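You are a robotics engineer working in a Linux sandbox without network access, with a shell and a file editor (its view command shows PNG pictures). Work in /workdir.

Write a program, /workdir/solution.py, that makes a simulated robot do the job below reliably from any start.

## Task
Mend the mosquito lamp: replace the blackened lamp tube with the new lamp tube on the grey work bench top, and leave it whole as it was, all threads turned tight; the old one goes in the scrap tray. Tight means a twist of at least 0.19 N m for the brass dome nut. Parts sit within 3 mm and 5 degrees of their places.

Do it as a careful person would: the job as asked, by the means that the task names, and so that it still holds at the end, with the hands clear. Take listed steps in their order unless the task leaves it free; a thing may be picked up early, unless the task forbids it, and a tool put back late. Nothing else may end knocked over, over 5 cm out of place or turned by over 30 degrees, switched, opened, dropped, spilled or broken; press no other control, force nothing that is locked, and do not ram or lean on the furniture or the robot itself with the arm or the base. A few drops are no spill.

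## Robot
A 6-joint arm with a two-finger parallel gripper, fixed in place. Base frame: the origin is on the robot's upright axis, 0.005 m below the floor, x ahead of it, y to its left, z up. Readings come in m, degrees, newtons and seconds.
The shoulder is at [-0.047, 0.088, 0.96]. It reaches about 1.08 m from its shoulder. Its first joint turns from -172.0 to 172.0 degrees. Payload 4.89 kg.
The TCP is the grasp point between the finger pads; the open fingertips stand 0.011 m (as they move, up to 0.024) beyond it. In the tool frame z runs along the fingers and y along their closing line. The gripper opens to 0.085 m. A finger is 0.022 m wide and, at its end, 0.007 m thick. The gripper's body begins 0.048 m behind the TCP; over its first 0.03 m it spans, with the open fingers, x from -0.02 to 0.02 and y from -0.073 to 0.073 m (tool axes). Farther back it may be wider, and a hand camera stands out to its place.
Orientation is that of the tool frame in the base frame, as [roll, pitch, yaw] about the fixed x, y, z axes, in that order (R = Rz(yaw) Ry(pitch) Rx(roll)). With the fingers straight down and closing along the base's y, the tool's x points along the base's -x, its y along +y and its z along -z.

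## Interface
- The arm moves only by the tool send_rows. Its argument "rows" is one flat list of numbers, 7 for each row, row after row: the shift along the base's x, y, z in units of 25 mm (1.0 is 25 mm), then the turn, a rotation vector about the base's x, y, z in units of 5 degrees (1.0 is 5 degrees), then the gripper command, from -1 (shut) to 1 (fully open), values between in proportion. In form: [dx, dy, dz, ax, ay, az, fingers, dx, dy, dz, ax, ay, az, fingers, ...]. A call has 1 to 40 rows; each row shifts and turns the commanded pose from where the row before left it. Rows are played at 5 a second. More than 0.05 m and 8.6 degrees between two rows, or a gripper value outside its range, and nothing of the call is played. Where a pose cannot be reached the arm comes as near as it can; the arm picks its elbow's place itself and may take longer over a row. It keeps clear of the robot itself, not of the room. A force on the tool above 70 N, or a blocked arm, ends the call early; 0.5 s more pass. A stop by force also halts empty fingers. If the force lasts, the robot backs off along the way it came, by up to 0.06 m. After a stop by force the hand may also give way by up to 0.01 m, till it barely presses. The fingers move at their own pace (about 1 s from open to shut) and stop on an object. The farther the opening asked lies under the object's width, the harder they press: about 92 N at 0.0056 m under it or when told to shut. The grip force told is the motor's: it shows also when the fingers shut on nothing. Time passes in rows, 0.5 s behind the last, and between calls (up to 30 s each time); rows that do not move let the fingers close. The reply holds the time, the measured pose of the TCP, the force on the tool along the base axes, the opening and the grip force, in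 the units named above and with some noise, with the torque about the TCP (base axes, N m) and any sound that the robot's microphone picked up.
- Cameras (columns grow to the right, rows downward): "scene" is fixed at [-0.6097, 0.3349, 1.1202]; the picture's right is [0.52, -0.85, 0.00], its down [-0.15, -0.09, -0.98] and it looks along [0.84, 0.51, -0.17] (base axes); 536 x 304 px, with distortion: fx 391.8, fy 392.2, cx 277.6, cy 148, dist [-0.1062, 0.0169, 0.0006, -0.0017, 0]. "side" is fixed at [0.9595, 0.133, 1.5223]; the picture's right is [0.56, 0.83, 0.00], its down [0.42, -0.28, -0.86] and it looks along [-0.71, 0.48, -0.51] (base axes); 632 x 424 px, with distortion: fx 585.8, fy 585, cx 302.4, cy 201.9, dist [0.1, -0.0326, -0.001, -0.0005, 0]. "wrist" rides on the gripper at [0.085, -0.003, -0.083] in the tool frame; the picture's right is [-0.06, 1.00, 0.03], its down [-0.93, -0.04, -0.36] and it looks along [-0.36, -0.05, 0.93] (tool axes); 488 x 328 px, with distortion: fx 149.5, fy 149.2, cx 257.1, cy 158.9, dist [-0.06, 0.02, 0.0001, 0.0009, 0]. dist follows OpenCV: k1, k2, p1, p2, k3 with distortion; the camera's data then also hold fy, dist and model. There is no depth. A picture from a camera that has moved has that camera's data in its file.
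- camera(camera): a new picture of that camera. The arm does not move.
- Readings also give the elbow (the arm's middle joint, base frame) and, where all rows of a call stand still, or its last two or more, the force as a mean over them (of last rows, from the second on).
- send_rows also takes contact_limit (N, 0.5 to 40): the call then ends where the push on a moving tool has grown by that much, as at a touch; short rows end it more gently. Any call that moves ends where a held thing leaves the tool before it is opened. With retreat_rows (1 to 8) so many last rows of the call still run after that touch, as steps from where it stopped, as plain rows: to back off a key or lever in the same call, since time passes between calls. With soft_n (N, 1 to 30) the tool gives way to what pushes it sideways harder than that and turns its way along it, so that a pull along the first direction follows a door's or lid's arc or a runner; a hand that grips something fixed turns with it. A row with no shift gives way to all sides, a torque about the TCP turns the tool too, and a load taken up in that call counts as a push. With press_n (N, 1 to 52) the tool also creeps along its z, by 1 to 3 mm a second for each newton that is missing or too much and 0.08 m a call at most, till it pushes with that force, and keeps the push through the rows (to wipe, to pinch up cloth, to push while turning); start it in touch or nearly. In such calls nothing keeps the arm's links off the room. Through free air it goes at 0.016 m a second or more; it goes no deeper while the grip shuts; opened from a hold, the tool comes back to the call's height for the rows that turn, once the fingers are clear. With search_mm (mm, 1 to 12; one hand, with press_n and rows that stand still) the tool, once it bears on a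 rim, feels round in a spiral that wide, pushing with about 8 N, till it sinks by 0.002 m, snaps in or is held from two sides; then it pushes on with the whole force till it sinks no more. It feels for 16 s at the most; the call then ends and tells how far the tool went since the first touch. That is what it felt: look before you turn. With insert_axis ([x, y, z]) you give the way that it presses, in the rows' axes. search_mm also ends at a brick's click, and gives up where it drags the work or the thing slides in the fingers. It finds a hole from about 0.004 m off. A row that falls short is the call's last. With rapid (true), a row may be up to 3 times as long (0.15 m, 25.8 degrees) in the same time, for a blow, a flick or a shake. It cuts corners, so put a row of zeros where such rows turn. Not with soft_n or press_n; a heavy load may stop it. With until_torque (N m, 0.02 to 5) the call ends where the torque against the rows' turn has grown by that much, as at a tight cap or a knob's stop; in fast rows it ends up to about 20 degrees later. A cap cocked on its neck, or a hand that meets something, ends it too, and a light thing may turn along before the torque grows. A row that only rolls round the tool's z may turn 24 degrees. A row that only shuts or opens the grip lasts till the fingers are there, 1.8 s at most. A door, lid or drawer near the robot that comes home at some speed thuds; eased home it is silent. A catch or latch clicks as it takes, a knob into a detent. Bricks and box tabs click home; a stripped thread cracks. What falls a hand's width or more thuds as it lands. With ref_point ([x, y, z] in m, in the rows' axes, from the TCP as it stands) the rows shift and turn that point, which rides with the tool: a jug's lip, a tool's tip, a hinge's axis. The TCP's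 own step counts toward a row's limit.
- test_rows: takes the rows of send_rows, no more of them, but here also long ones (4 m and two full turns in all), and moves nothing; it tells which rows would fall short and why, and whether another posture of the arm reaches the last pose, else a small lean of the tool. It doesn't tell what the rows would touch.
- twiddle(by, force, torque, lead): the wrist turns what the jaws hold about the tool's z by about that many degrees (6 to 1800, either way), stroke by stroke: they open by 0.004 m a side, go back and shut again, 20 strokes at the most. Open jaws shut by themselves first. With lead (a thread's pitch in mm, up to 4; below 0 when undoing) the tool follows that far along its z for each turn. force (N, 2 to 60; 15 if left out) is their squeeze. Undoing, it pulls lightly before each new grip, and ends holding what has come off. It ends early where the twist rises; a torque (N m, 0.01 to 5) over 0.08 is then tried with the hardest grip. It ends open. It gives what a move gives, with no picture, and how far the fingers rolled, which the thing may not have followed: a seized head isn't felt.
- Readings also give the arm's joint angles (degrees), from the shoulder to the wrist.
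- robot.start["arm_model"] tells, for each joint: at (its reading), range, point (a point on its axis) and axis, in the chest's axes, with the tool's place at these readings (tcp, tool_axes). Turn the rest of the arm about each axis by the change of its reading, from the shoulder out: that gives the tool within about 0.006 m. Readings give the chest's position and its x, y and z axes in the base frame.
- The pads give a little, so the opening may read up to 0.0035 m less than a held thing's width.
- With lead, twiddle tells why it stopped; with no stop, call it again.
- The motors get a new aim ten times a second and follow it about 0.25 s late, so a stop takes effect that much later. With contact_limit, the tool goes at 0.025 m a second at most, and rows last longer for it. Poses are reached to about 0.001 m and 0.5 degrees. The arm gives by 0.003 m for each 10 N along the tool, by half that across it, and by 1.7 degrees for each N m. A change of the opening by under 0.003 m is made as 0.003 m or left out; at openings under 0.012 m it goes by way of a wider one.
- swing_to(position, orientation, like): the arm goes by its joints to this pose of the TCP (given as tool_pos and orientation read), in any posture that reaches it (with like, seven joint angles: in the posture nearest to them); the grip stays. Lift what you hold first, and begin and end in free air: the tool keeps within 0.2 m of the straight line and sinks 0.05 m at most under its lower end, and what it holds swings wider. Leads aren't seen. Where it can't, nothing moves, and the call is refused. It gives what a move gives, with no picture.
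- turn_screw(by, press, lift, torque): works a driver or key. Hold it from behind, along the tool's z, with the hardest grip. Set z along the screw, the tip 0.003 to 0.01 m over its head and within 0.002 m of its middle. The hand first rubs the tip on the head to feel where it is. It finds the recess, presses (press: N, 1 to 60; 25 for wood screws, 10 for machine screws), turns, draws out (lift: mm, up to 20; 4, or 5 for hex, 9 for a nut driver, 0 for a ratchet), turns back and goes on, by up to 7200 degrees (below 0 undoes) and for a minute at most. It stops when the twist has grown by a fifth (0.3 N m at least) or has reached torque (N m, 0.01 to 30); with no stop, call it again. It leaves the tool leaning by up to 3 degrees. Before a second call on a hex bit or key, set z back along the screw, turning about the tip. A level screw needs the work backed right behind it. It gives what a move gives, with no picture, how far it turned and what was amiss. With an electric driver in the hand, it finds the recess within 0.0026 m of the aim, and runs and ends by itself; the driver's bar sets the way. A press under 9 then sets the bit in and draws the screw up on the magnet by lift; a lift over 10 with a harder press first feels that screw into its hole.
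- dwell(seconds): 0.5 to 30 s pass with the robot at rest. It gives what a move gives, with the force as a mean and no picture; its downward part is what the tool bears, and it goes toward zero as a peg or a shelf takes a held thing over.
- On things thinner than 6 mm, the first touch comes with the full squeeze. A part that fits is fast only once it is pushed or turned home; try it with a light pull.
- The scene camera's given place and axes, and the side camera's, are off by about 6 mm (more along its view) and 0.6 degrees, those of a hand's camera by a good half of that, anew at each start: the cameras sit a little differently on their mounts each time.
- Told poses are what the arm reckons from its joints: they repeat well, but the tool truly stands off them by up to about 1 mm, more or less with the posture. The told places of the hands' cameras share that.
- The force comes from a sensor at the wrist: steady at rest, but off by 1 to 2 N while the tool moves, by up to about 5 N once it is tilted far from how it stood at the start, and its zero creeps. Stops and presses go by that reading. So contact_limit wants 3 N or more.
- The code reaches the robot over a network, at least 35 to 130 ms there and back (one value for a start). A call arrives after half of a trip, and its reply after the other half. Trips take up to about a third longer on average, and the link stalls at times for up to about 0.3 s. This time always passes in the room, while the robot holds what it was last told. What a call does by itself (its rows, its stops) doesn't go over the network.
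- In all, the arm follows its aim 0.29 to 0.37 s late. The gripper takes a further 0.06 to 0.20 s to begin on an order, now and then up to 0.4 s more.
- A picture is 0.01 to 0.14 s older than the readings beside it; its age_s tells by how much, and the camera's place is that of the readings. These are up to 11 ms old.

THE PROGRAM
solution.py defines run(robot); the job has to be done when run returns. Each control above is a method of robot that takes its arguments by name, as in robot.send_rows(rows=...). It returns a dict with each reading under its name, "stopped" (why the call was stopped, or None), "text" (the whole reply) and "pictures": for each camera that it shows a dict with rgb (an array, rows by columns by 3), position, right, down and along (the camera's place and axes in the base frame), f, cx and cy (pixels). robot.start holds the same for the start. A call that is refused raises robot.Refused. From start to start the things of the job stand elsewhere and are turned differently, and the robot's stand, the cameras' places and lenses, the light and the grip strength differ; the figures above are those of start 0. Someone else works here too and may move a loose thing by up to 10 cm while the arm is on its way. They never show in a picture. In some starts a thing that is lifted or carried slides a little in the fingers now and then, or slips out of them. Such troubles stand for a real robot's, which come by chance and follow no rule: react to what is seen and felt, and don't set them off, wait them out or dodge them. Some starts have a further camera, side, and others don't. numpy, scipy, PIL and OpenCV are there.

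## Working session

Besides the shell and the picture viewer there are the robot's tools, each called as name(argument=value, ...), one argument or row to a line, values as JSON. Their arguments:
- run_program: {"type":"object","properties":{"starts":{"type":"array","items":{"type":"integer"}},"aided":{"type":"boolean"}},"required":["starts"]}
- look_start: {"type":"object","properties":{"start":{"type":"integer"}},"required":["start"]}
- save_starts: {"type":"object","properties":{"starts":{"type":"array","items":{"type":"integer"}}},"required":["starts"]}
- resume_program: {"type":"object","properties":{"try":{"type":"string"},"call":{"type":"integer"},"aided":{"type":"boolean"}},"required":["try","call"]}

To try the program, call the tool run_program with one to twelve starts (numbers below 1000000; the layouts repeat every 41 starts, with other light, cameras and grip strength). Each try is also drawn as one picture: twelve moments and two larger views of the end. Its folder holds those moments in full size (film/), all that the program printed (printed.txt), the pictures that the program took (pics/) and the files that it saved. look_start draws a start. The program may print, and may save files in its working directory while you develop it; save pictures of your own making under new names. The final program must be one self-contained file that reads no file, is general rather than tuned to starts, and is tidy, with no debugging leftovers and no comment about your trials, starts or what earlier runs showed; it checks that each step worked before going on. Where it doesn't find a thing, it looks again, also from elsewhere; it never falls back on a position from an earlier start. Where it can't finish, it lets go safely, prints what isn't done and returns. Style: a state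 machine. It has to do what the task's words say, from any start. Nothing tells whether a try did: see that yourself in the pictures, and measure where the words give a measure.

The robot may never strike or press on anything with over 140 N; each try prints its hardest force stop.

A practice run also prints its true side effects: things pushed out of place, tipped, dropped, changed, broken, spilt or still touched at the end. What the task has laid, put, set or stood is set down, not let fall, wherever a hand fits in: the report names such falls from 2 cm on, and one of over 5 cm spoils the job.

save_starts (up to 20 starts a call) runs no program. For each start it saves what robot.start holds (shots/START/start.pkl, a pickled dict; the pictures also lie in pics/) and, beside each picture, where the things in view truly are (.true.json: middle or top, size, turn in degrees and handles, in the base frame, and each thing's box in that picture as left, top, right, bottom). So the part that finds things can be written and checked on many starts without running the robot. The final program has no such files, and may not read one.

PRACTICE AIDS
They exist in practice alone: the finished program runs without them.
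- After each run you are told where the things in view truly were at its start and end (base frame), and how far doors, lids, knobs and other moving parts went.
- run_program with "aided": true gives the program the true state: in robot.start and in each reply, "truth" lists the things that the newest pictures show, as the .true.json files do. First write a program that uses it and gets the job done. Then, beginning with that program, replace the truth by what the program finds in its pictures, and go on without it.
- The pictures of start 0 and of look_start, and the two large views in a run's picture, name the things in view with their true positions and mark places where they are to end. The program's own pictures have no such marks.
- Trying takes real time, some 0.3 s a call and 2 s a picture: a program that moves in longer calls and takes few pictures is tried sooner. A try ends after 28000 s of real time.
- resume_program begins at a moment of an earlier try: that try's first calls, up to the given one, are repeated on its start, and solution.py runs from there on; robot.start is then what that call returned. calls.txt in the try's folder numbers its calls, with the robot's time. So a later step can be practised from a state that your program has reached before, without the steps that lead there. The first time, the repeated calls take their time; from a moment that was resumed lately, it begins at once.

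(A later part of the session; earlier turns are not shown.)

```bash
cd /workdir && cat src/f_fit.py src/g_search.py
```

```text
# ---------------------------------------------------------------- fitting outlines to pictures

def hidden(points, view, things):
    """Which of the points a view can't show because of the things."""
    eye = view.camera.p
    points = points + 0.003 * unit(eye - points)
    return np.any([np.zeros(len(points), bool)] + [thing.hides(eye, points, 0.001) for thing in things], axis=0)


class Edges:
    """A thing's edges that a view should show, each matched to the picture's nearest clear edge."""

    def __init__(self, thing, view, others, search):
        eye = view.camera.p
        points, steps, weight = map(np.concatenate, zip(*(solid.edges(thing.to_own(eye)) for solid in thing.solids)))
        world = thing.to_world(points)
        pixels = view.pixels(world)
        keep = view.shows(pixels) & ~thing.hides(eye, world, -0.0002) & ~hidden(world, view, others)
        self.view, self.points, pixels = view, points[keep], pixels[keep]
        along = view.pixels(thing.to_world(self.points + steps[keep])) - pixels
        self.length = weight[keep] * np.minimum(np.linalg.norm(along, axis=1), 6)
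        along = unit(along)
        self.normal = along[:, ::-1] * (1, -1)

        offsets = np.arange(-search - 1.5, search + 1.6, 0.5)
        line = pixels[:, None] + offsets[:, None] * self.normal[:, None]
        profile = np.mean([sample(view.rgb, line + k * along[:, None]) for k in (-1, 0, 1)], axis=0)
        slope = (profile[:, 2:] - profile[:, :-2]) / (profile.mean(axis=1, keepdims=True) + 60)
        shade = slope.mean(axis=2, keepdims=True)
        strength = np.sqrt(shade[..., 0] ** 2 + 3 * np.sum((slope - shade) ** 2, axis=2))
        strength = ndimage.convolve1d(strength, [0.25, 0.5, 0.25], axis=1, mode="nearest")
        before, here, after = strength[:, :-2], strength[:, 1:-1], strength[:, 2:]
        shift = offsets[2:-2] + 0.25 * (after - before) / np.maximum(2 * here - before - after, 1e-6)
        clarity = (here > before) * (here >= after) * here ** 2 / (here ** 2 + 0.04 ** 2)
        best = np.arange(len(pixels)), np.argmax(clarity * here ** 0.3 * np.exp(-(shift / search) ** 2), axis=1)
        self.shift, self.clarity = np.clip(shift[best], -search, search), clarity[best]
        self.target = np.sum(pixels * self.normal, axis=1) + self.shift

    def misses(self, thing):
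        return self.target - np.sum(self.view.pixels(thing.to_world(self.points)) * self.normal, axis=1)


def agreement(thing, views, others=()):
    """The share of a thing's edges that the pictures bear out."""
    found = [Edges(thing, view, others, 2.0) for view in views]
    borne = sum(np.sum(e.length * e.clarity * np.exp(-(e.shift / 1.2) ** 2)) for e in found)
    return float(borne / (20 + sum(e.length.sum() for e in found)))


def likeness(thing, views, others=()):
    """The share of a thing's face in the pictures that has its colour."""
    inner = thing.to_world(np.vstack([0.25 * solid.middle + 0.75 * solid.points for solid in thing.solids]))
    values = []
    for view in views:
        pixels = view.pixels(inner)
        shown = view.shows(pixels) & ~hidden(inner, view, others)
        values += list(sample(view.colour(thing.colour), pixels)[shown])
    return float(np.sum(values) / (len(values) + 5))


def leeway(shift=0.01, lift=0.0, tilt=0.0, yaw=20.0, size=0.0, stretch=0.0):
    """How far each of a thing's nine figures may be off before a fit."""
    return np.array([shift, shift, lift, tilt, tilt, yaw, size, stretch, stretch])


def fit(thing, views, doubt, others=(), searches=(6, 4, 3, 2, 2), frame=None, calibrate=False):
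    """A copy of the thing, moved along and about a frame's axes onto its edges in the pictures.

    With calibrate, the camera's mount is corrected at the same time."""
    calibration, frame = views[0].calibration, frame or upright(thing.middle, 0)
    doubt = np.concatenate([doubt, np.repeat([0.004, 0.5], 3) * calibrate])
    state = np.concatenate([np.zeros(9), calibration.mount])
    free = np.flatnonzero(doubt)

    def place(values):
        calibration.mount = values[9:].copy()
        return replace(thing, pose=thing.pose.turned(frame.R @ values[3:6], frame.p).shifted(frame.R @ values[:3]),
                       size=thing.size * (1 + values[6] + np.array([values[7], values[8], 0.0])))

    def misses(values, found):
        placed = place(values)
        return np.concatenate([edges.misses(placed) for edges in found])

    for search in searches:
        found = [Edges(place(state), view, others, search) for view in views]
        trust = np.concatenate([edges.length * edges.clarity for edges in found]) / search ** 2
        miss = misses(state, found)
        slopes = np.column_stack([(miss - misses(state + 0.01 * np.diag(doubt)[k], found)) / 0.01 for k in free])
        step = np.zeros(len(free))
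        for softness in (1.0, 0.6, 0.4, 0.3):
            weight = trust / (1 + ((miss - slopes @ step) / (softness * search)) ** 2) ** 2
            step = np.linalg.solve(slopes.T * weight @ slopes + np.eye(len(free)),
                                   slopes.T * weight @ miss - state[free] / doubt[free])
        state[free] += step * doubt[free]
    return place(state)


CREDIBLE = 0.42


def glare(thing, views):
    """How far a thing fades into an overexposed bench in the pictures, from 0 to 1. Only pale things do."""
    if thing.solids not in (TUBE, NUT):
        return 0.0
    return float(np.mean([sample(cv2.blur(view.overexposed, (45, 45)), view.pixels(thing.middle)) for view in views]))


def credit(thing, views, others=()):
    """How well the pictures bear a thing out by its edges and its colour, allowing for what glare hides."""
    faded = glare(thing, views)
    return agreement(thing, views, others) * (1 + faded) * min(1.0, 0.5 + 2 * likeness(thing, views, others) + faded / 2)


def best_fit(starts, views, doubt, others=(), searches=(6, 4, 3, 2, 2)):
    """The most credible fit from several starts and from places beside it, with its credit."""
    score, found = 0.0, None
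    for _ in range(4):
        fits = [fit(start, views, doubt, others, searches) for start in starts]
        scores = [credit(fitted, views, others) for fitted in fits]
        if max(scores, default=0) < score + 0.01:
            break
        score, found = max(scores), fits[np.argmax(scores)]
        hop = 0.2 * span(np.ptp(found.corners, axis=0)) / np.sqrt(2)
        start = starts[np.argmax(scores)]
        starts = [start.at(found.pose.shifted(hop * heading(found.pose.yaw + angle)).at_height(start.pose.p[2]))
                  for angle in (0, 90, 180, 270)]
    return score, found


# ---------------------------------------------------------------- searching the bench

def lattice(centre, radius, height, step):
    """A block of points that stands on a spot, as an array of shape (nx, ny, nz, 3)."""
    across = np.arange(-round(radius / step), round(radius / step) + 1) * step
    return centre + np.stack(np.meshgrid(across, across, np.arange(0, height + step / 2, step), indexing="ij"), axis=-1)


def peaks(scores, apart):
    """The cells where a map of scores is highest within its neighbourhood, the best first."""
    cells = np.argwhere((scores == ndimage.maximum_filter(scores, apart)) & (scores > 0.05))
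    return sorted(map(tuple, cells), key=lambda cell: -scores[cell])


def resting(thing, spot, yaw, roll=(0, 0, 0)):
    """A copy of the thing that rests on a spot, upright or rolled onto another side."""
    rolled = replace(thing, pose=Pose(np.zeros(3), turn(yaw * UP) @ turn(roll)))
    return replace(thing, pose=rolled.pose.shifted(spot - flat(rolled.middle) - rolled.corners[:, 2].min() * UP))


def guesses(thing, views, centre, radius, rolls=((0, 0, 0),), others=(), count=4):
    """The likeliest places of a thing near a spot on the bench, judged by its colour in all views."""
    corners = np.vstack([resting(thing, np.zeros(3), 0, roll).corners for roll in rolls])
    extent, height = np.hypot(*corners.T[:2]).max() + 0.02, corners[:, 2].max()
    step = 0.008 if extent > 0.075 else 0.004
    points = lattice(centre, radius + extent, height, step)
    votes, voters = np.zeros(points.shape[:3], np.float32), np.full(points.shape[:3], 0.5, np.float32)
    for view in views:
        pixels = view.pixels(points)
        shown = view.shows(pixels)
        votes += shown * sample(view.colour(thing.colour), pixels)
        voters += shown
    votes = (votes / voters) ** 2
    for other in others:
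        likely = votes > 0.05
        votes[likely] *= other.distance(points[likely]) > 0.004

    offsets = lattice(np.zeros(3), extent, height, step)
    rim, width = len(offsets) // 2, len(points) - len(offsets) + 1

    def mean_vote(chosen):
        cells = np.random.default_rng(0).permutation(np.argwhere(chosen.reshape(offsets.shape[:3])))[:150]
        return sum(votes[i:i + width, j:j + width, k] for i, j, k in cells) / len(cells)

    ways = [(yaw, roll) for roll in rolls for yaw in range(0, 360 if any(roll) else 180, 15)]
    scores = []
    for way in ways:
        distance = resting(thing, np.zeros(3), *way).distance(offsets.reshape(-1, 3))
        scores.append(mean_vote(distance < step / 4) - mean_vote((distance > 0.007) & (distance < 0.018)))
    best, way = np.max(scores, axis=0), np.argmax(scores, axis=0)
    return [resting(thing, points[i + rim, j + rim, 0], *ways[way[i, j]]) for i, j in peaks(best, 7)[:count]]


def lamp_poses(views, centre, radius, count=3):
    """The likeliest poses of the whole lamp: a light nut amid a green roof over a dark body, in every view."""
    spots, patch = (lattice(middle, half, 0, 0.005)[:, :, 0] for middle, half in ((centre, radius), (0 * UP, 0.07)))

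    def share(plan, yaw, x, half):
        inside = np.all(abs(patch @ turn(yaw * UP) - (x, 0, 0))[..., :2] < half, axis=2)
        return np.maximum(cv2.filter2D(plan, -1, inside / inside.sum()), 0)

    yaws, scores = range(0, 180, 15), 0
    for view in views:
        dark = view.colour("black or green")
        body, roof, nut = (sample(0.6 + (image - 0.6) * view.clear, view.pixels(spots + z * UP))
                           for image, z in ((dark, BASE_TOP), (view.colour("green"), ROOF_SEAT + PLATE[1]),
                                            (1 - dark, NUT_SEAT + NUT_HEIGHT / 2)))
        shares = [[share(body, yaw, 0, (0.055, 0.035)), share(nut, yaw, 0, 0.008),
                   share(roof, yaw, 0.036, (0.012, 0.018)), share(roof, yaw, -0.036, (0.012, 0.018))] for yaw in yaws]
        scores = scores + np.log((np.array(shares) + 0.2) / 0.8).sum(axis=1)
    return [upright(spots[cell], yaws[np.argmax(scores[:, cell[0], cell[1]])])
            for cell in peaks(np.exp(scores.max(axis=0)), 9)[:count]]


def convex_cover(mask):
    cover = np.zeros(mask.shape, np.uint8)
    cv2.fillConvexPoly(cover, cv2.convexHull(np.argwhere(mask)[:, ::-1].astype(np.int32)), 1)
    return cover > 0


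class Bench:
    """A map of the bench: where its top is bare, and how high the clutter on it may reach."""

    STEP = 0.008

    def __init__(self, views, centre, known):
        points = lattice(centre, 0.52, 0.264, self.STEP)
        self.spots = points[:, :, 0]
        masks = [view.bare() for view in views]
        votes = sum(sample(mask, view.pixels(self.spots)) for view, mask in zip(views, masks))
        voters = sum(self._shown(view, known) for view in views)
        labels, _ = ndimage.label(ndimage.binary_opening((votes > 1.5) & (votes > 0.45 * voters), np.ones((3, 3))))
        self.bare = np.isin(labels, labels[self.distance(centre) < 0.14]) & (labels > 0)
        if not self.bare.any():
            raise Trouble("the bench top is not to be seen")
        self.top = convex_cover(self.bare)

        free = sum(self._seen_through(points, view, mask) for view, mask in zip(views, masks))
        behind = self._near_bare(self.spots - 0.25 * unit(flat(centre))) > 0.5
        suspect = ndimage.binary_erosion(convex_cover(self.bare | behind), iterations=3)
        suspect &= ~ndimage.binary_dilation(self.covered(known), iterations=2)
        taken = np.logical_and.accumulate(free < 0.7, axis=2) & suspect[..., None]
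        self.clutter = points[taken & ~ndimage.binary_erosion(taken)]

    def _cells(self, points):
        return (points - self.spots[0, 0])[..., 1::-1] / self.STEP

    def _shown(self, view, things):
        unseen = hidden(self.spots.reshape(-1, 3), view, things).reshape(self.spots.shape[:2])
        return view.shows(view.pixels(self.spots)) & ~unseen

    def _near_bare(self, points):
        return sample(np.pad(ndimage.binary_dilation(self.bare), 1).astype(np.float32), self._cells(points) + 1)

    def _seen_through(self, points, view, mask):
        """Which of the points a view has looked through at the bare top."""
        eye = view.camera.p
        ends = eye + (points - eye) * (eye[2] - self.spots[0, 0, 2]) / np.maximum(eye[2] - points[..., 2:], 0.001)
        return sample(mask, view.pixels(points)) * self._near_bare(ends)

    def distance(self, point):
        return np.linalg.norm((self.spots - point)[..., :2], axis=2)

    def depth(self, mask):
        """How far each spot lies within an area."""
        return (ndimage.distance_transform_edt(np.pad(mask, 1))[1:-1, 1:-1] - 0.5).astype(np.float32) * self.STEP

    def covered(self, things):
        cover = np.zeros(self.spots.shape[:2], np.uint8)
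        for thing in things:
            cv2.fillConvexPoly(cover, cv2.convexHull(self._cells(thing.corners).round().astype(np.int32)), 1)
        return cover > 0

    def margins(self, thing, others):
        """For each yaw, how much bare top there would be all round a thing that stood on each spot."""
        half = np.ptp(thing.at(upright(0 * UP, 0)).corners, axis=0) / 2 + self.STEP / 3
        room, patch = self.depth(self.bare & ~self.covered(others)), lattice(0 * UP, 0.08, 0, self.STEP)[:, :, 0]
        return {yaw: cv2.erode(room, np.all(abs(patch @ turn(yaw * UP)) < half, axis=2).astype(np.uint8))
                for yaw in range(0, 180, 15)}

    def rule_out(self, thing):
        self.bare &= ~self.covered([thing])

    def looks_taken(self, thing, view, hiding):
        """Whether a new view shows something coloured in a thing's place."""
        place = self.covered([thing]) & ndimage.binary_erosion(self._shown(view, hiding), iterations=2)
        colours = sample(view.balanced(1.2), view.pixels(self.spots))[place]
        return np.sum(np.ptp(colours, axis=1) > 20) > 3


def sootiness(view, base, socket):
    """By how much (as a logarithm) the glass of the tube in a socket is darker low down than in its middle."""
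    def brightness(low, high):
        spots = [socket + (0, y, z) for y in either(0.0065) for z in np.linspace(low, high, 6)]
        return np.log(np.median(sample(view.rgb, view.pixels(base.to_world(spots)))) + 15)
    return brightness(0.052, 0.066) - brightness(0.026, 0.038)
```

```bash
cd /workdir && cat src/a_head.py src/b_arm.py src/e_view.py
```

```text
"""Mend the mosquito lamp: take off nut, roof and cage, swap the blackened tube, build it up again."""
from collections import Counter
from dataclasses import dataclass, field, replace
from functools import lru_cache

import cv2
import numpy as np
from scipy import ndimage
from scipy.spatial import ConvexHull, cKDTree
from scipy.spatial.transform import Rotation

UP = np.array([0.0, 0.0, 1.0])


class Trouble(Exception):
    """A step did not work."""


def heading(degrees):
    return np.array([np.cos(np.radians(degrees)), np.sin(np.radians(degrees)), 0.0])


def bearing(vector):
    return float(np.degrees(np.arctan2(vector[1], vector[0])))


def wrap(degrees, period=360.0):
    return (degrees + period / 2) % period - period / 2


def turn(vector):
    """Rotation matrix of a rotation vector in degrees."""
    return cv2.Rodrigues(np.radians(np.asarray(vector, float)))[0]


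def turn_vector(matrix):
    return Rotation.from_matrix(matrix).as_rotvec(degrees=True)


def unit(vector):
    return vector / np.maximum(np.linalg.norm(vector, axis=-1, keepdims=True), 1e-12)


def flat(vector):
    return np.array([vector[0], vector[1], 0.0])


def span(vector):
    """Length of a vector's level part."""
    return float(np.hypot(vector[0], vector[1]))


@dataclass
class Pose:
    p: np.ndarray
    R: np.ndarray

    def __matmul__(self, other):
        return Pose(self.p + self.R @ other.p, self.R @ other.R)

    def inverse(self):
        return Pose(-self.R.T @ self.p, self.R.T)

    def apply(self, points):
        return np.asarray(points, float) @ self.R.T + self.p

    def shifted(self, by):
        return Pose(self.p + by, self.R)

    def turned(self, vector, about):
        rotation = turn(vector)
        return Pose(about + rotation @ (self.p - about), rotation @ self.R)

    def at_height(self, z):
        return Pose(flat(self.p) + z * UP, self.R)

    @property
    def yaw(self):
        return bearing(self.R[:, 0])

    @property
    def tilt(self):
        return float(np.degrees(np.arccos(np.clip(self.R[2, 2], -1, 1))))


def upright(position, yaw):
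    return Pose(np.array(position, float), turn(yaw * UP))


def downward(position, yaw, pitch=0.0):
    """Tool pose with the fingers down and the camera toward yaw; pitch above 0 raises the camera."""
    return Pose(np.array(position, float), turn(yaw * UP) @ turn([180, 0, 0]) @ turn([0, pitch, 0]))


# ---------------------------------------------------------------- the arm

class Reach:
    """Closed-form reach of the arm, from the joint model given at the start."""

    SPARE = 0.01

    def __init__(self, start):
        model = start["arm_model"]
        point = np.array(model["point"]) + np.array(start["chest position"])
        axis = np.array(model["axis"])
        tcp = np.array(model["tcp"]) + np.array(start["chest position"])
        self.shoulder = point[0]
        self.hand = float((tcp - point[5]) @ axis[6])
        wrist = tcp - self.hand * axis[6]
        self.aside = float((wrist - point[0]) @ axis[1])
        self.ahead = abs(float((wrist - point[4]) @ axis[5]))
        links = np.diff(point[[1, 3, 4]], axis=0)
        self.length = float(np.linalg.norm(np.cross(links, axis[1]), axis=1).sum())
        self.roll_limit = min(abs(limit) for limit in model["range"][6])

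    def outward(self, position):
        """Bearing of the arm's plane when the wrist is at this position."""
        offset = position - self.shoulder
        return bearing(offset) - np.degrees(np.arcsin(min(1.0, self.aside / max(span(offset), 1e-6))))

    def posture(self, pose):
        """The reach to spare (m) and the last joint's angle (degrees) at a tool pose."""
        wrist = pose.p - self.hand * pose.R[:, 2]
        across = heading(self.outward(wrist) + 90)
        out = unit(np.cross(pose.R[:, 2], across))
        stretch = np.linalg.norm(np.cross(wrist - self.ahead * out - self.shoulder, across))
        roll = np.degrees(np.arctan2(np.cross(-out, pose.R[:, 0]) @ pose.R[:, 2], -out @ pose.R[:, 0]))
        return min(self.length - stretch, stretch - 0.28), float(roll)

    def allows(self, pose):
        slack, roll = self.posture(pose)
        return slack >= self.SPARE + 0.002 and abs(roll) <= self.roll_limit - 12

    def radius(self, z):
        """How far from the shoulder the tool reaches with ease at a height, its fingers down."""
        level = np.sqrt((self.length - 2 * self.SPARE) ** 2 - (z + self.hand - self.shoulder[2]) ** 2)
        return float(np.hypot(level + self.ahead, self.aside))

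    def pulled_in(self, pose):
        """The nearest pose toward the robot that is within reach."""
        offset = flat(pose.p - self.shoulder)
        return pose.shifted(min(0.0, self.radius(pose.p[2]) - span(offset)) * unit(offset))

    def leaned(self, pose, pivot):
        """The pose, leaned toward the robot about a point of the tool as far as the reach needs it."""
        point = pose.apply(pivot)
        axis = np.cross(UP, unit(flat(self.shoulder - point)))
        leaning = (pose.turned(angle * axis, point) for angle in np.arange(0, 40, 0.5))
        return next((choice for choice in leaning if self.posture(choice)[0] >= self.SPARE), pose)


class Arm:
    """Moves the tool to poses and keeps track of the commanded one."""

    FULL_GAP = 0.085
    GIVE = np.array([0.00015, 0.00015, 0.0003])

    def __init__(self, robot):
        self.robot = robot
        self.reading = robot.start
        self.reach = Reach(robot.start)
        self.aim = self.pose
        self.opening = self.gap
        self.pivot = np.zeros(3)

    @property
    def pose(self):
        angles = Rotation.from_euler("xyz", self.reading["orientation"], degrees=True)
        return Pose(np.array(self.reading["tool_pos"]), angles.as_matrix())

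    @property
    def gap(self):
        return self.reading["finger_gap"]

    @property
    def squeeze(self):
        return self.reading["grasp_force"]

    @property
    def force(self):
        return np.array(self.reading.get("mean force", self.reading["contact_force"]))

    @property
    def twist(self):
        return self.reading["torque"][2]

    def facing_out(self, position):
        """The tool yaw that has the camera on the robot's side and the last joint in mid range."""
        return self.reach.outward(position) + 180

    def _split(self, pose):
        """A tool orientation as a lean and a yaw that is unwrapped to suit the last joint."""
        axis = np.cross(-UP, pose.R[:, 2])
        lean = unit(axis) * np.degrees(np.arctan2(np.linalg.norm(axis), -pose.R[2, 2]))
        middle = self.facing_out(pose.p - self.reach.hand * pose.R[:, 2]) - self.reach.posture(pose)[1]
        return lean, middle + wrap(bearing((turn(-lean) @ pose.R)[:, 0]) - middle)

    def _between(self, first, last, step, swing):
        (lean0, yaw0), (lean1, yaw1) = self._split(first), self._split(last)
        angle = np.linalg.norm(lean1 - lean0) + abs(yaw1 - yaw0)
        count = int(np.ceil(max(1, np.linalg.norm(last.p - first.p) / step, angle / swing) - 1e-6))
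        return [Pose(first.p + k * (last.p - first.p),
                     turn(lean0 + k * (lean1 - lean0)) @ downward(UP, yaw0 + k * (yaw1 - yaw0)).R)
                for k in np.arange(1, count + 1) / count]

    def _play(self, poses, **options):
        """Sends a row for each pose. Returns why the arm stopped, or None."""
        fingers = float(np.clip(2 * self.opening / self.FULL_GAP - 1, -1, 1))
        for begin in range(0, len(poses), 40):
            rows, last = [], self.aim
            for pose in poses[begin:begin + 40]:
                rows += [*((pose.p - last.p) / 0.025), *(turn_vector(pose.R @ last.R.T) / 5), fingers]
                last = pose
            self.reading = self.robot.send_rows(rows=[float(value) for value in rows], **options)
            self.aim = last
            if self.reading["stopped"]:
                break
        self._track()
        return self.reading["stopped"]

    def _track(self):
        """Corrects the idea of the commanded pose where the robot has changed it by itself."""
        pose = self.pose
        if self.reading["stopped"]:
            self.aim = pose.shifted(-self.GIVE * self.force)
        elif np.linalg.norm(self.force) < 1.5 + 5 * span(pose.R[:, 2]):
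            miss, twist = pose.p - self.aim.p, turn_vector(pose.R @ self.aim.R.T)
            self.aim = Pose(self.aim.p + miss - 0.9 * np.clip(miss, -0.001, 0.001),
                            turn(twist - 0.9 * np.clip(twist, -0.5, 0.5)) @ self.aim.R)

    def move(self, *goals, step=0.03, swing=8.0, rest=0, **options):
        """Goes through the goals in straight lines. Returns why the arm stopped, or None."""
        poses = [self.aim]
        for first, last in zip((self.aim,) + goals, goals):
            for pose in self._between(first, last, step, swing):
                poses += self._between(poses[-1], self.reach.leaned(pose, self.pivot), 1.5 * step, 8.2)
        return self._play(poses[1:] + poses[-1:] * rest, **options)

    def nudge(self, by, **options):
        return self.move(self.aim.shifted(by), **options)

    def settle(self, goal):
        """Goes to a nearby pose and trims away what the pivot misses it by."""
        self.move(goal, step=0.005, rest=1)
        for _ in range(3):
            miss = flat(goal.apply(self.pivot) - self.pose.apply(self.pivot))
            if span(miss) > 0.0004:
                self.nudge(0.8 * miss, rest=1)

    def roll(self, degrees, swing, **options):
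        """Turns the tool about its own axis, anticlockwise as seen from above."""
        count = int(np.ceil(abs(degrees) / swing))
        return self._play([Pose(self.aim.p, self.aim.R @ turn(-degrees * (k + 1) / count * UP))
                           for k in range(count)], **options)

    def press(self, **options):
        """Presses lightly downward, and goes on as far as that takes the tool."""
        self._play([self.aim] * 8, press_n=4, insert_axis=[0.0, 0.0, -1.0], **options)
        self.aim = self.pose.shifted(-self.GIVE * self.force)

    def fingers(self, opening):
        self.opening = float(np.clip(opening, 0.0, self.FULL_GAP))
        self.wait()

    def wait(self):
        self._play([self.aim] * 2)


# ---------------------------------------------------------------- pictures

def sample(image, pixels):
    """Values of an image at pixel positions of any shape."""
    spots = np.asarray(pixels, np.float32).reshape(-1, 2)
    padded = np.resize(spots, (len(spots) // 1024 + 1, 1024, 2))
    values = cv2.remap(image, padded, None, cv2.INTER_LINEAR, borderMode=cv2.BORDER_REPLICATE)
    return values.reshape((-1,) + image.shape[2:])[:len(spots)].reshape(pixels.shape[:-1] + image.shape[2:])


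def ramp(values, low, high):
    return np.clip((values - low) / (high - low), 0, 1).astype(np.float32)


def blur(image, sigma):
    return cv2.GaussianBlur(image, (0, 0), sigma)


@dataclass
class Calibration:
    """What is learnt about the hand camera: how it sits off its told place, and how it shows grey."""
    mount: np.ndarray = field(default_factory=lambda: np.zeros(6))
    grey: np.ndarray = field(default_factory=lambda: np.ones(3))


class View:
    """A picture of the hand camera."""

    def __init__(self, picture, tool, gap, calibration):
        self.rgb = picture["rgb"].astype(np.float32)
        axes = np.column_stack([picture["right"], picture["down"], picture["along"]])
        self.told = Pose(np.array(picture["position"]), Rotation.from_matrix(axes).as_matrix())
        self.focal = np.array([picture["f"], picture.get("fy", picture["f"])])
        self.centre = np.array([picture["cx"], picture["cy"]])
        self.distortion = picture.get("dist", np.zeros(5))
        self.calibration = calibration
        self.hand = Thing("hand", gripper(round(gap, 3)), pose=tool)
        self.clear = self._clear_of_hand()
        self.overexposed = ramp(self.rgb.min(axis=2), 236, 246)

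    @property
    def camera(self):
        mount = self.calibration.mount
        return self.told @ Pose(mount[:3], turn(mount[3:]))

    def pixels(self, points):
        local = self.camera.inverse().apply(points)
        x, y = np.moveaxis(local[..., :2] / np.maximum(local[..., 2:], 1e-3), -1, 0)
        k1, k2, p1, p2, k3 = self.distortion
        r2 = np.minimum(x * x + y * y, 3.5)
        gain = 1 + r2 * (k1 + r2 * (k2 + r2 * k3)) + 2 * np.clip(p1 * y + p2 * x, -0.02, 0.02)
        return np.stack([x * gain + p2 * r2, y * gain + p1 * r2], axis=-1) * self.focal + self.centre

    def _clear_of_hand(self):
        clear = np.zeros(self.rgb.shape[:2], np.float32)
        clear[1:-1, 1:-1] = 1
        for solid in self.hand.solids:
            outline = cv2.convexHull(self.pixels(self.hand.to_world(solid.corners)).round().astype(np.int32))
            cv2.fillConvexPoly(clear, outline, 0)
        return cv2.erode(clear, np.ones((7, 7)))

    def shows(self, pixels):
        return sample(self.clear, pixels) > 0.99

    def balanced(self, sigma):
        """The smoothed picture without the bench's tint, which fades toward white by itself."""
        rgb = blur(self.rgb, sigma)
        return rgb / self.calibration.grey.astype(np.float32) ** ramp(rgb.min(axis=2, keepdims=True), 252, 224)

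    def tints(self, sigma):
        """Redness and blueness against the bench's grey, and the brightness."""
        rgb = self.balanced(sigma) + 12
        return np.log(rgb[..., 0] / rgb[..., 1]), np.log(rgb[..., 2] / rgb[..., 1]), rgb.mean(axis=2)

    def roughness(self):
        shade = np.log(self.rgb.mean(axis=2) + 40)
        return blur(np.abs(blur(shade, 0.9) - blur(shade, 1.8)), 1.0)

    def colour(self, name):
        """How much each pixel looks like a colour, from 0 to 1."""
        red, blue, bright = self.tints(0.8)
        hue, depth = np.degrees(np.arctan2(blue, red)), np.hypot(red, blue)
        if name.endswith("violet"):
            unclipped = ramp(self.rgb[..., 1], 252, 240)
            like = ramp(blue, 0.035, 0.08) * ramp(depth, 0.4, 0.28) * ramp(red, -0.1, -0.04) * unclipped
        elif name.endswith("green"):
            like = ramp(abs(wrap(hue + 135)), 35, 22) * ramp(depth, 0.035, 0.09)
        elif name == "brass":
            like = ramp(abs(wrap(hue + 65)), 40, 25) * ramp(depth, 0.08, 0.18) * ramp(depth, 1.1, 0.8)
        else:
            like = ramp(abs(wrap(hue + 15)), 35, 25) * ramp(red, 0.22, 0.45)
        return np.maximum(like, ramp(bright, 65, 40)) if name.startswith("black") else like

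    def bare(self):
        """How surely each pixel shows the bare bench top; an overexposed one may show any pale thing."""
        red, blue, bright = self.tints(1.2)
        clipped = blur(self.rgb, 1.2).max(axis=2) > 245
        off = np.hypot(red, 0.6 * (blue + 0.02 * ramp(bright, 180, 80)))
        plain = (off < 0.04 + 0.04 * clipped) & (self.roughness() < 0.008) & (bright > 30) & (self.clear > 0)
        labels, count = ndimage.label(ndimage.binary_opening(plain, iterations=2))
        areas = np.bincount(labels.ravel())
        greys = np.bincount(labels[off < 0.018], minlength=count + 1)
        keep = (areas > 150) & (greys > 0.3 * areas) & (np.arange(count + 1) > 0)
        return ndimage.binary_dilation(keep[labels], iterations=2) * (1 - 0.48 * self.overexposed)


def bench_grey(views, spots):
    """The commonest colour of the smooth, bright places among some spots at about bench height."""
    found = []
    for view in views:
        pixels = view.pixels(spots)
        rgb = sample(blur(view.rgb, 1.5), pixels)
        smooth = view.shows(pixels) & (sample(view.roughness(), pixels) < 0.005)
        found.append(rgb[smooth & (rgb.min(axis=1) > 90) & (rgb.max(axis=1) < 248)])
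    shades = np.vstack(found + [np.ones((1, 3))])
    shades = shades[::len(shades) // 1500 + 1]
    shades /= shades.mean(axis=1, keepdims=True)
    alike = np.linalg.norm(shades[:, None] - shades, axis=2) < 0.012
    return shades[alike[np.argmax(alike.sum(axis=1))]].mean(axis=0)
```

```bash
cd /workdir && cat src/i_hand.py
```

```text
# ---------------------------------------------------------------- handling

SQUEEZE = 0.004         # how far the opening is set under a held thing's width
LEEWAY = 0.016          # how far the opening is set over the width of a thing to be taken
PAD_MIDDLE = 0.009      # from the fingertips to the middle of the grip
FEELING = {"step": 0.001, "contact_limit": 3}
WARY = {"step": 0.005, "contact_limit": 6}


def best(options, complaint):
    """The choice with the highest mark among (mark, choice) pairs."""
    if not options:
        raise Trouble(complaint)
    return max(options, key=lambda option: option[0])[1]


def grip_pose(thing, grip, yaw, pitch=0.0):
    pads = downward(thing.to_world((grip.tips + PAD_MIDDLE) * UP), thing.pose.yaw + yaw, pitch)
    return pads.shifted((PAD_MIDDLE - fingertip(grip.width)) * pads.R[:, 2])


class Hand:
    """Takes things, carries them and puts them down."""

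    def __init__(self, arm, scene):
        self.arm, self.scene = arm, scene
        self.held = None
        self.hold = None

    def tool_for(self, pose):
        """The tool pose that puts the held thing at a pose."""
        return pose @ self.hold.inverse()

    def _holding(self, thing, pose):
        self.held, self.hold = thing, self.arm.pose.inverse() @ pose
        self.arm.pivot = self.hold.p
        thing.pose = pose

    def check_grip(self):
        if self.held:
            self.held.pose = self.arm.pose @ self.hold
            if self.arm.squeeze < 3:
                raise Trouble(f"the {self.held.name} slipped out")

    def move(self, *goals, **options):
        """A move that is to meet nothing."""
        stopped = self.arm.move(*goals, **options)
        self.check_grip()
        if stopped:
            raise Trouble("the hand met something on its way")

    def touch(self, depth):
        """Feels downward. Returns whether something was met."""
        stopped = self.arm.nudge(-depth * UP, **FEELING)
        self.check_grip()
        return bool(stopped)

    def raised(self, pose, height=HEADROOM):
        """The pose, raised till the fingers and what they hold are at least so high over the bench."""
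        low = pose.apply(fingertip(self.arm.opening) * UP)[2]
        if self.held:
            low = min(low, self.held.at(pose @ self.hold).corners[:, 2].min())
        return pose.shifted(max(0.0, self.scene.level + height - low) * UP)

    def go_over(self, pose):
        self.move(self.raised(self.arm.aim), self.raised(pose), step=0.02 if self.held else 0.03, rest=2)

    def grips(self, thing, grip, pitches=(0,), goals=()):
        """Marked tool poses for taking a thing such that, if goals are given, it can be put at one of them.

        A pitch counts against a pose, the more so if it keeps the camera from seeing the thing's side."""
        allows = self.arm.reach.allows
        poses = [(pitch, grip_pose(thing, grip, yaw, pitch)) for yaw in grip.yaws for pitch in pitches]
        return [(self.scene.comfort(pose, grip.width + LEEWAY, thing) - 0.0003 * max(-pitch, 3 * pitch), (grip, pose))
                for pitch, pose in poses
                if allows(pose) and (not goals or any(allows(goal @ thing.pose.inverse() @ pose) for goal in goals))]

    def close_on(self, thing, width):
        """Shuts the fingers on a thing, which thereby comes to lie midway between them."""
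        self.arm.fingers(width - SQUEEZE)
        if self.arm.squeeze < 6 or abs(self.arm.gap - width) > 0.003:
            raise Trouble(f"the fingers did not find the {thing.name}")
        across = unit(flat(self.arm.pose.R[:, 1]))
        pads = self.arm.pose.apply((fingertip(width) - PAD_MIDDLE) * UP)
        return thing.pose.shifted(across * (across @ (pads - thing.pose.p)))

    def take(self, thing, grips):
        arm, scene = self.arm, self.scene
        grip, pose = best(grips, f"the {thing.name} is out of reach")
        width = grip.width * scene.scale
        arm.opening = width + LEEWAY
        self.go_over(pose)
        self.move(self.raised(pose, thing.corners[:, 2].max() - scene.level + 0.02), rest=1, **WARY)
        view, believed = scene.look(), thing.pose
        if thing in scene.mounted:
            scene.track_lamp(view)
        else:
            seen = scene.confirm(thing, view, within=0.007)
            thing.pose = seen.turned(np.clip(wrap(believed.yaw - seen.yaw) / 2, -1, 1) * UP, seen.p)
        pose = thing.pose @ believed.inverse() @ pose
        self.move(pose.at_height(arm.aim.p[2]))
        self.move(pose, step=0.002, contact_limit=4)
        arm.settle(pose)
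        pose = self.close_on(thing, width)
        if thing.solids is not TUBE:
            arm.fingers(width - 2 * SQUEEZE)
        if not self.lift(thing, pose, pull=8):
            raise Trouble(f"the {thing.name} does not come free")

    def lift(self, thing, pose, pull):
        """Lifts the gripped thing unless that takes more than a given pull. Returns whether it came free."""
        arm, start = self.arm, self.arm.aim
        hold = arm.pose.inverse() @ pose
        if (arm.nudge(0.008 * UP, step=0.001, contact_limit=pull) or arm.force[2] < -pull
                or arm.nudge(0.027 * UP, step=0.003, contact_limit=pull)):
            arm.move(start, step=0.002)
            return False
        self.scene.mounted.discard(thing)
        self._holding(thing, arm.pose @ hold)
        self.check_grip()
        return True

    def study(self):
        """Looks at the held thing, and takes it into account if it has slid in the fingers."""
        view, thing = self.scene.look(), self.held
        others = self.scene.others(thing)
        pads = self.arm.pose @ upright((fingertip(self.arm.gap) - PAD_MIDDLE) * UP, 0)
        spin = 25.0 * (thing.solids in (TUBE, ROOF))
        steady = fit(thing, [view], np.array([0.001, 0, 0.001, 0, 0.2, spin, 0, 0, 0]), others, (3, 2, 2, 2), pads)
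        doubt = np.array([0.0015, 0.0003, 0.006, 0.5, 8.0, spin, 0, 0, 0])
        fits = [fit(thing.at(thing.pose.shifted(-sag * UP)), [view], doubt, others, (8, 6, 4, 3, 2, 2), pads)
                for sag in np.arange(0, 0.04, 0.006)]
        found = max([steady] + fits, key=lambda fitted: agreement(fitted, [view], others) + 0.1 * (fitted is steady)
                    - 3 * np.linalg.norm(fitted.pose.p - thing.pose.p))
        spun = thing.at(thing.pose @ upright(0 * UP, (thing.pose.inverse() @ found.pose).yaw))
        slid = np.linalg.norm(found.corners - spun.corners, axis=1).mean() > 0.0025
        self._holding(thing, found.pose if slid else spun.pose)
        return view

    def let_go(self):
        """Opens the fingers and draws the hand up."""
        arm = self.arm
        self.held, arm.pivot = None, np.zeros(3)
        if arm.force[2] > 2:
            arm.nudge(arm.GIVE[2] * (arm.force[2] - 1) * UP)
        arm.fingers(arm.gap + LEEWAY)
        back = arm.aim.shifted(-0.035 * arm.aim.R[:, 2])
        arm.move(back, self.raised(back), step=0.015, rest=2)

    def put_down_anyhow(self):
        """Lowers what is held till something bears it, and lets go."""
        if self.held and self.arm.squeeze > 3:
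            self.arm.nudge(-(self.arm.pose.p[2] - self.scene.level) * UP, step=0.002, contact_limit=3)
        self.let_go()

    def parking_place(self):
        arm, scene, thing = self.arm, self.scene, self.held
        options = []
        for mark, pose in scene.free_places(thing, scene.others(thing)):
            mark += scene.prospects(thing.at(pose), thing)
            for goal in (pose, pose @ upright(0 * UP, 180)):
                if arm.reach.allows(self.tool_for(goal)):
                    options.append((mark + scene.comfort(self.tool_for(goal), arm.gap + LEEWAY, thing), goal))
        return best(options, f"there is no room for the {thing.name}")

    def set_down(self):
        """Stands the held thing on a free place of the bench."""
        scene, thing, goal = self.scene, self.held, self.parking_place()
        self.go_over(self.tool_for(goal))
        if scene.bench.looks_taken(thing.at(goal), self.study(), scene.others()):
            scene.bench.rule_out(thing.at(goal))
            raise Trouble(f"something stands where the {thing.name} was to go")
        self.move(self.tool_for(goal).shifted(0.02 * UP), **WARY)
        met = self.touch(0.07)
        if thing.pose.p[2] > scene.level + 0.004:
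            self.study()
        if not met or thing.pose.p[2] > scene.level + 0.007:
            scene.bench.rule_out(thing)
            raise Trouble(f"the {thing.name} did not come to rest on the bench")
        thing.pose = upright(scene.under(thing.pose.p), thing.pose.yaw)
        self.let_go()
        thing.pose = scene.confirm(thing, scene.look(), within=0.007)

    def work_in(self, home):
        """Presses the held part down, feeling round wherever it catches. Returns whether it came below a height."""
        arm, part = self.arm, self.held
        for _ in range(5):
            arm.press()
            self.check_grip()
            caught = part.pose.p[2]
            if caught < home:
                self.study()
                return part.pose.p[2] < home
            arm.press(search_mm=3)
            self.check_grip()
            if part.pose.p[2] > caught - 0.0015:
                break
        return False

    def mount(self, yaws, seating):
        """Lowers the held part into its seat, at the yaw that has the camera outward and the wrist in mid range."""
        arm, scene, part = self.arm, self.scene, self.held
        outward = unit(flat(scene.seat(part).p - scene.base.pose.p))
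        tools = {yaw: self.tool_for(scene.seat(part, yaw)) for yaw in yaws}
        yaw = best([(200 * outward @ tool.R[:, 0] - abs(arm.reach.posture(tool)[1]), yaw)
                    for yaw, tool in tools.items() if arm.reach.allows(tool)],
                   f"the seat of the {part.name} is out of reach")
        for twist in (0, 0, 2, -2):
            self.go_over(tools[yaw])
            scene.track_lamp(self.study())
            goal = scene.seat(part, yaw + twist)
            self.move(self.tool_for(goal).at_height(arm.aim.p[2]))
            self.move(self.tool_for(goal).shifted((seating.depth + 0.015) * UP), rest=1, **WARY)
            self.study()
            arm.settle(self.tool_for(goal).shifted((seating.depth + 0.003) * UP))
            if self.touch(seating.depth + 0.011) and self.work_in(goal.p[2] + seating.home):
                break
            self.lift(part, part.pose, pull=8)
        else:
            raise Trouble(f"the {part.name} did not go into its seat")
        scene.mounted.add(part)
        self.let_go()
        view = scene.look()
        scene.track_lamp(view)
        scene.confirm(part, view)

    def laying_path(self, along, side):
        """Tool poses that tip the held tube over its foot into the tray while it swivels between the pads."""
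        tray, scale = self.scene.tray, self.scene.scale
        floor = tray.pose.p + TRAY_FLOOR * UP
        pads = (fingertip(self.arm.gap) - PAD_MIDDLE) * UP
        lever, half = self.hold.inverse().apply(pads)[2], TUBE_LENGTH * scale / 2
        path = []
        for tilt in np.arange(25.0, 91.0, 2.5):
            edge = floor + np.interp(tilt, (25, 50, 72), (0.005 - half, 0.008 - half, -half)) * along
            axis = np.sin(np.radians(tilt)) * along + np.cos(np.radians(tilt)) * UP
            spot = edge + lever * axis + FOOT_HALF[0] * np.cross(axis, np.cross(UP, along))
            pose = downward(spot, bearing(side * along), -side * np.interp(tilt, (25, 70), (25, 0)))
            if spot[2] > floor[2] + PAD_MIDDLE + 0.003:
                path.append(pose.shifted(-pose.R @ pads))
        return path

    def lay_in_tray(self):
        arm, scene, tube = self.arm, self.scene, self.held
        pads = (fingertip(arm.gap) - PAD_MIDDLE) * UP
        options = []
        for along in (scene.tray.pose.R[:, 0], -scene.tray.pose.R[:, 0]):
            for side in (1, -1):
                path = self.laying_path(along, side)
                slack, roll = np.transpose([arm.reach.posture(pose) for pose in path])
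                if abs(roll).max() < arm.reach.roll_limit - 20:
                    room = min(scene.comfort(pose, arm.gap, tube, scene.tray) for pose in path[::4] + path[-1:])
                    options.append((room + min(slack.min() - 0.02, 0), (along, side)))
        along, side = best(options, "the scrap tray is out of reach")
        self.go_over(self.laying_path(along, side)[0])
        scene.tray.pose = scene.confirm(scene.tray, self.study(), within=0.015)
        path = self.laying_path(along, side)
        inside = path[0].shifted(0.015 * along + 0.012 * UP)
        self.move(inside.shifted(0.04 * UP), inside, path[0].shifted(0.012 * UP), **WARY)
        if not self.touch(0.03) or arm.pose.p[2] > path[0].p[2] + 0.012:
            raise Trouble("the blackened tube did not reach the floor of the tray")
        self.hold = self.hold.shifted((arm.pose.p[2] - path[0].p[2]) / -path[0].R[2, 2] * UP)
        arm.pivot = pads
        arm.move(*self.laying_path(along, side), contact_limit=20)
        tube.pose = resting(tube, scene.tray.pose.p + TRAY_FLOOR * UP, bearing(along), (0, 90, 0)).pose
        self.let_go()
```

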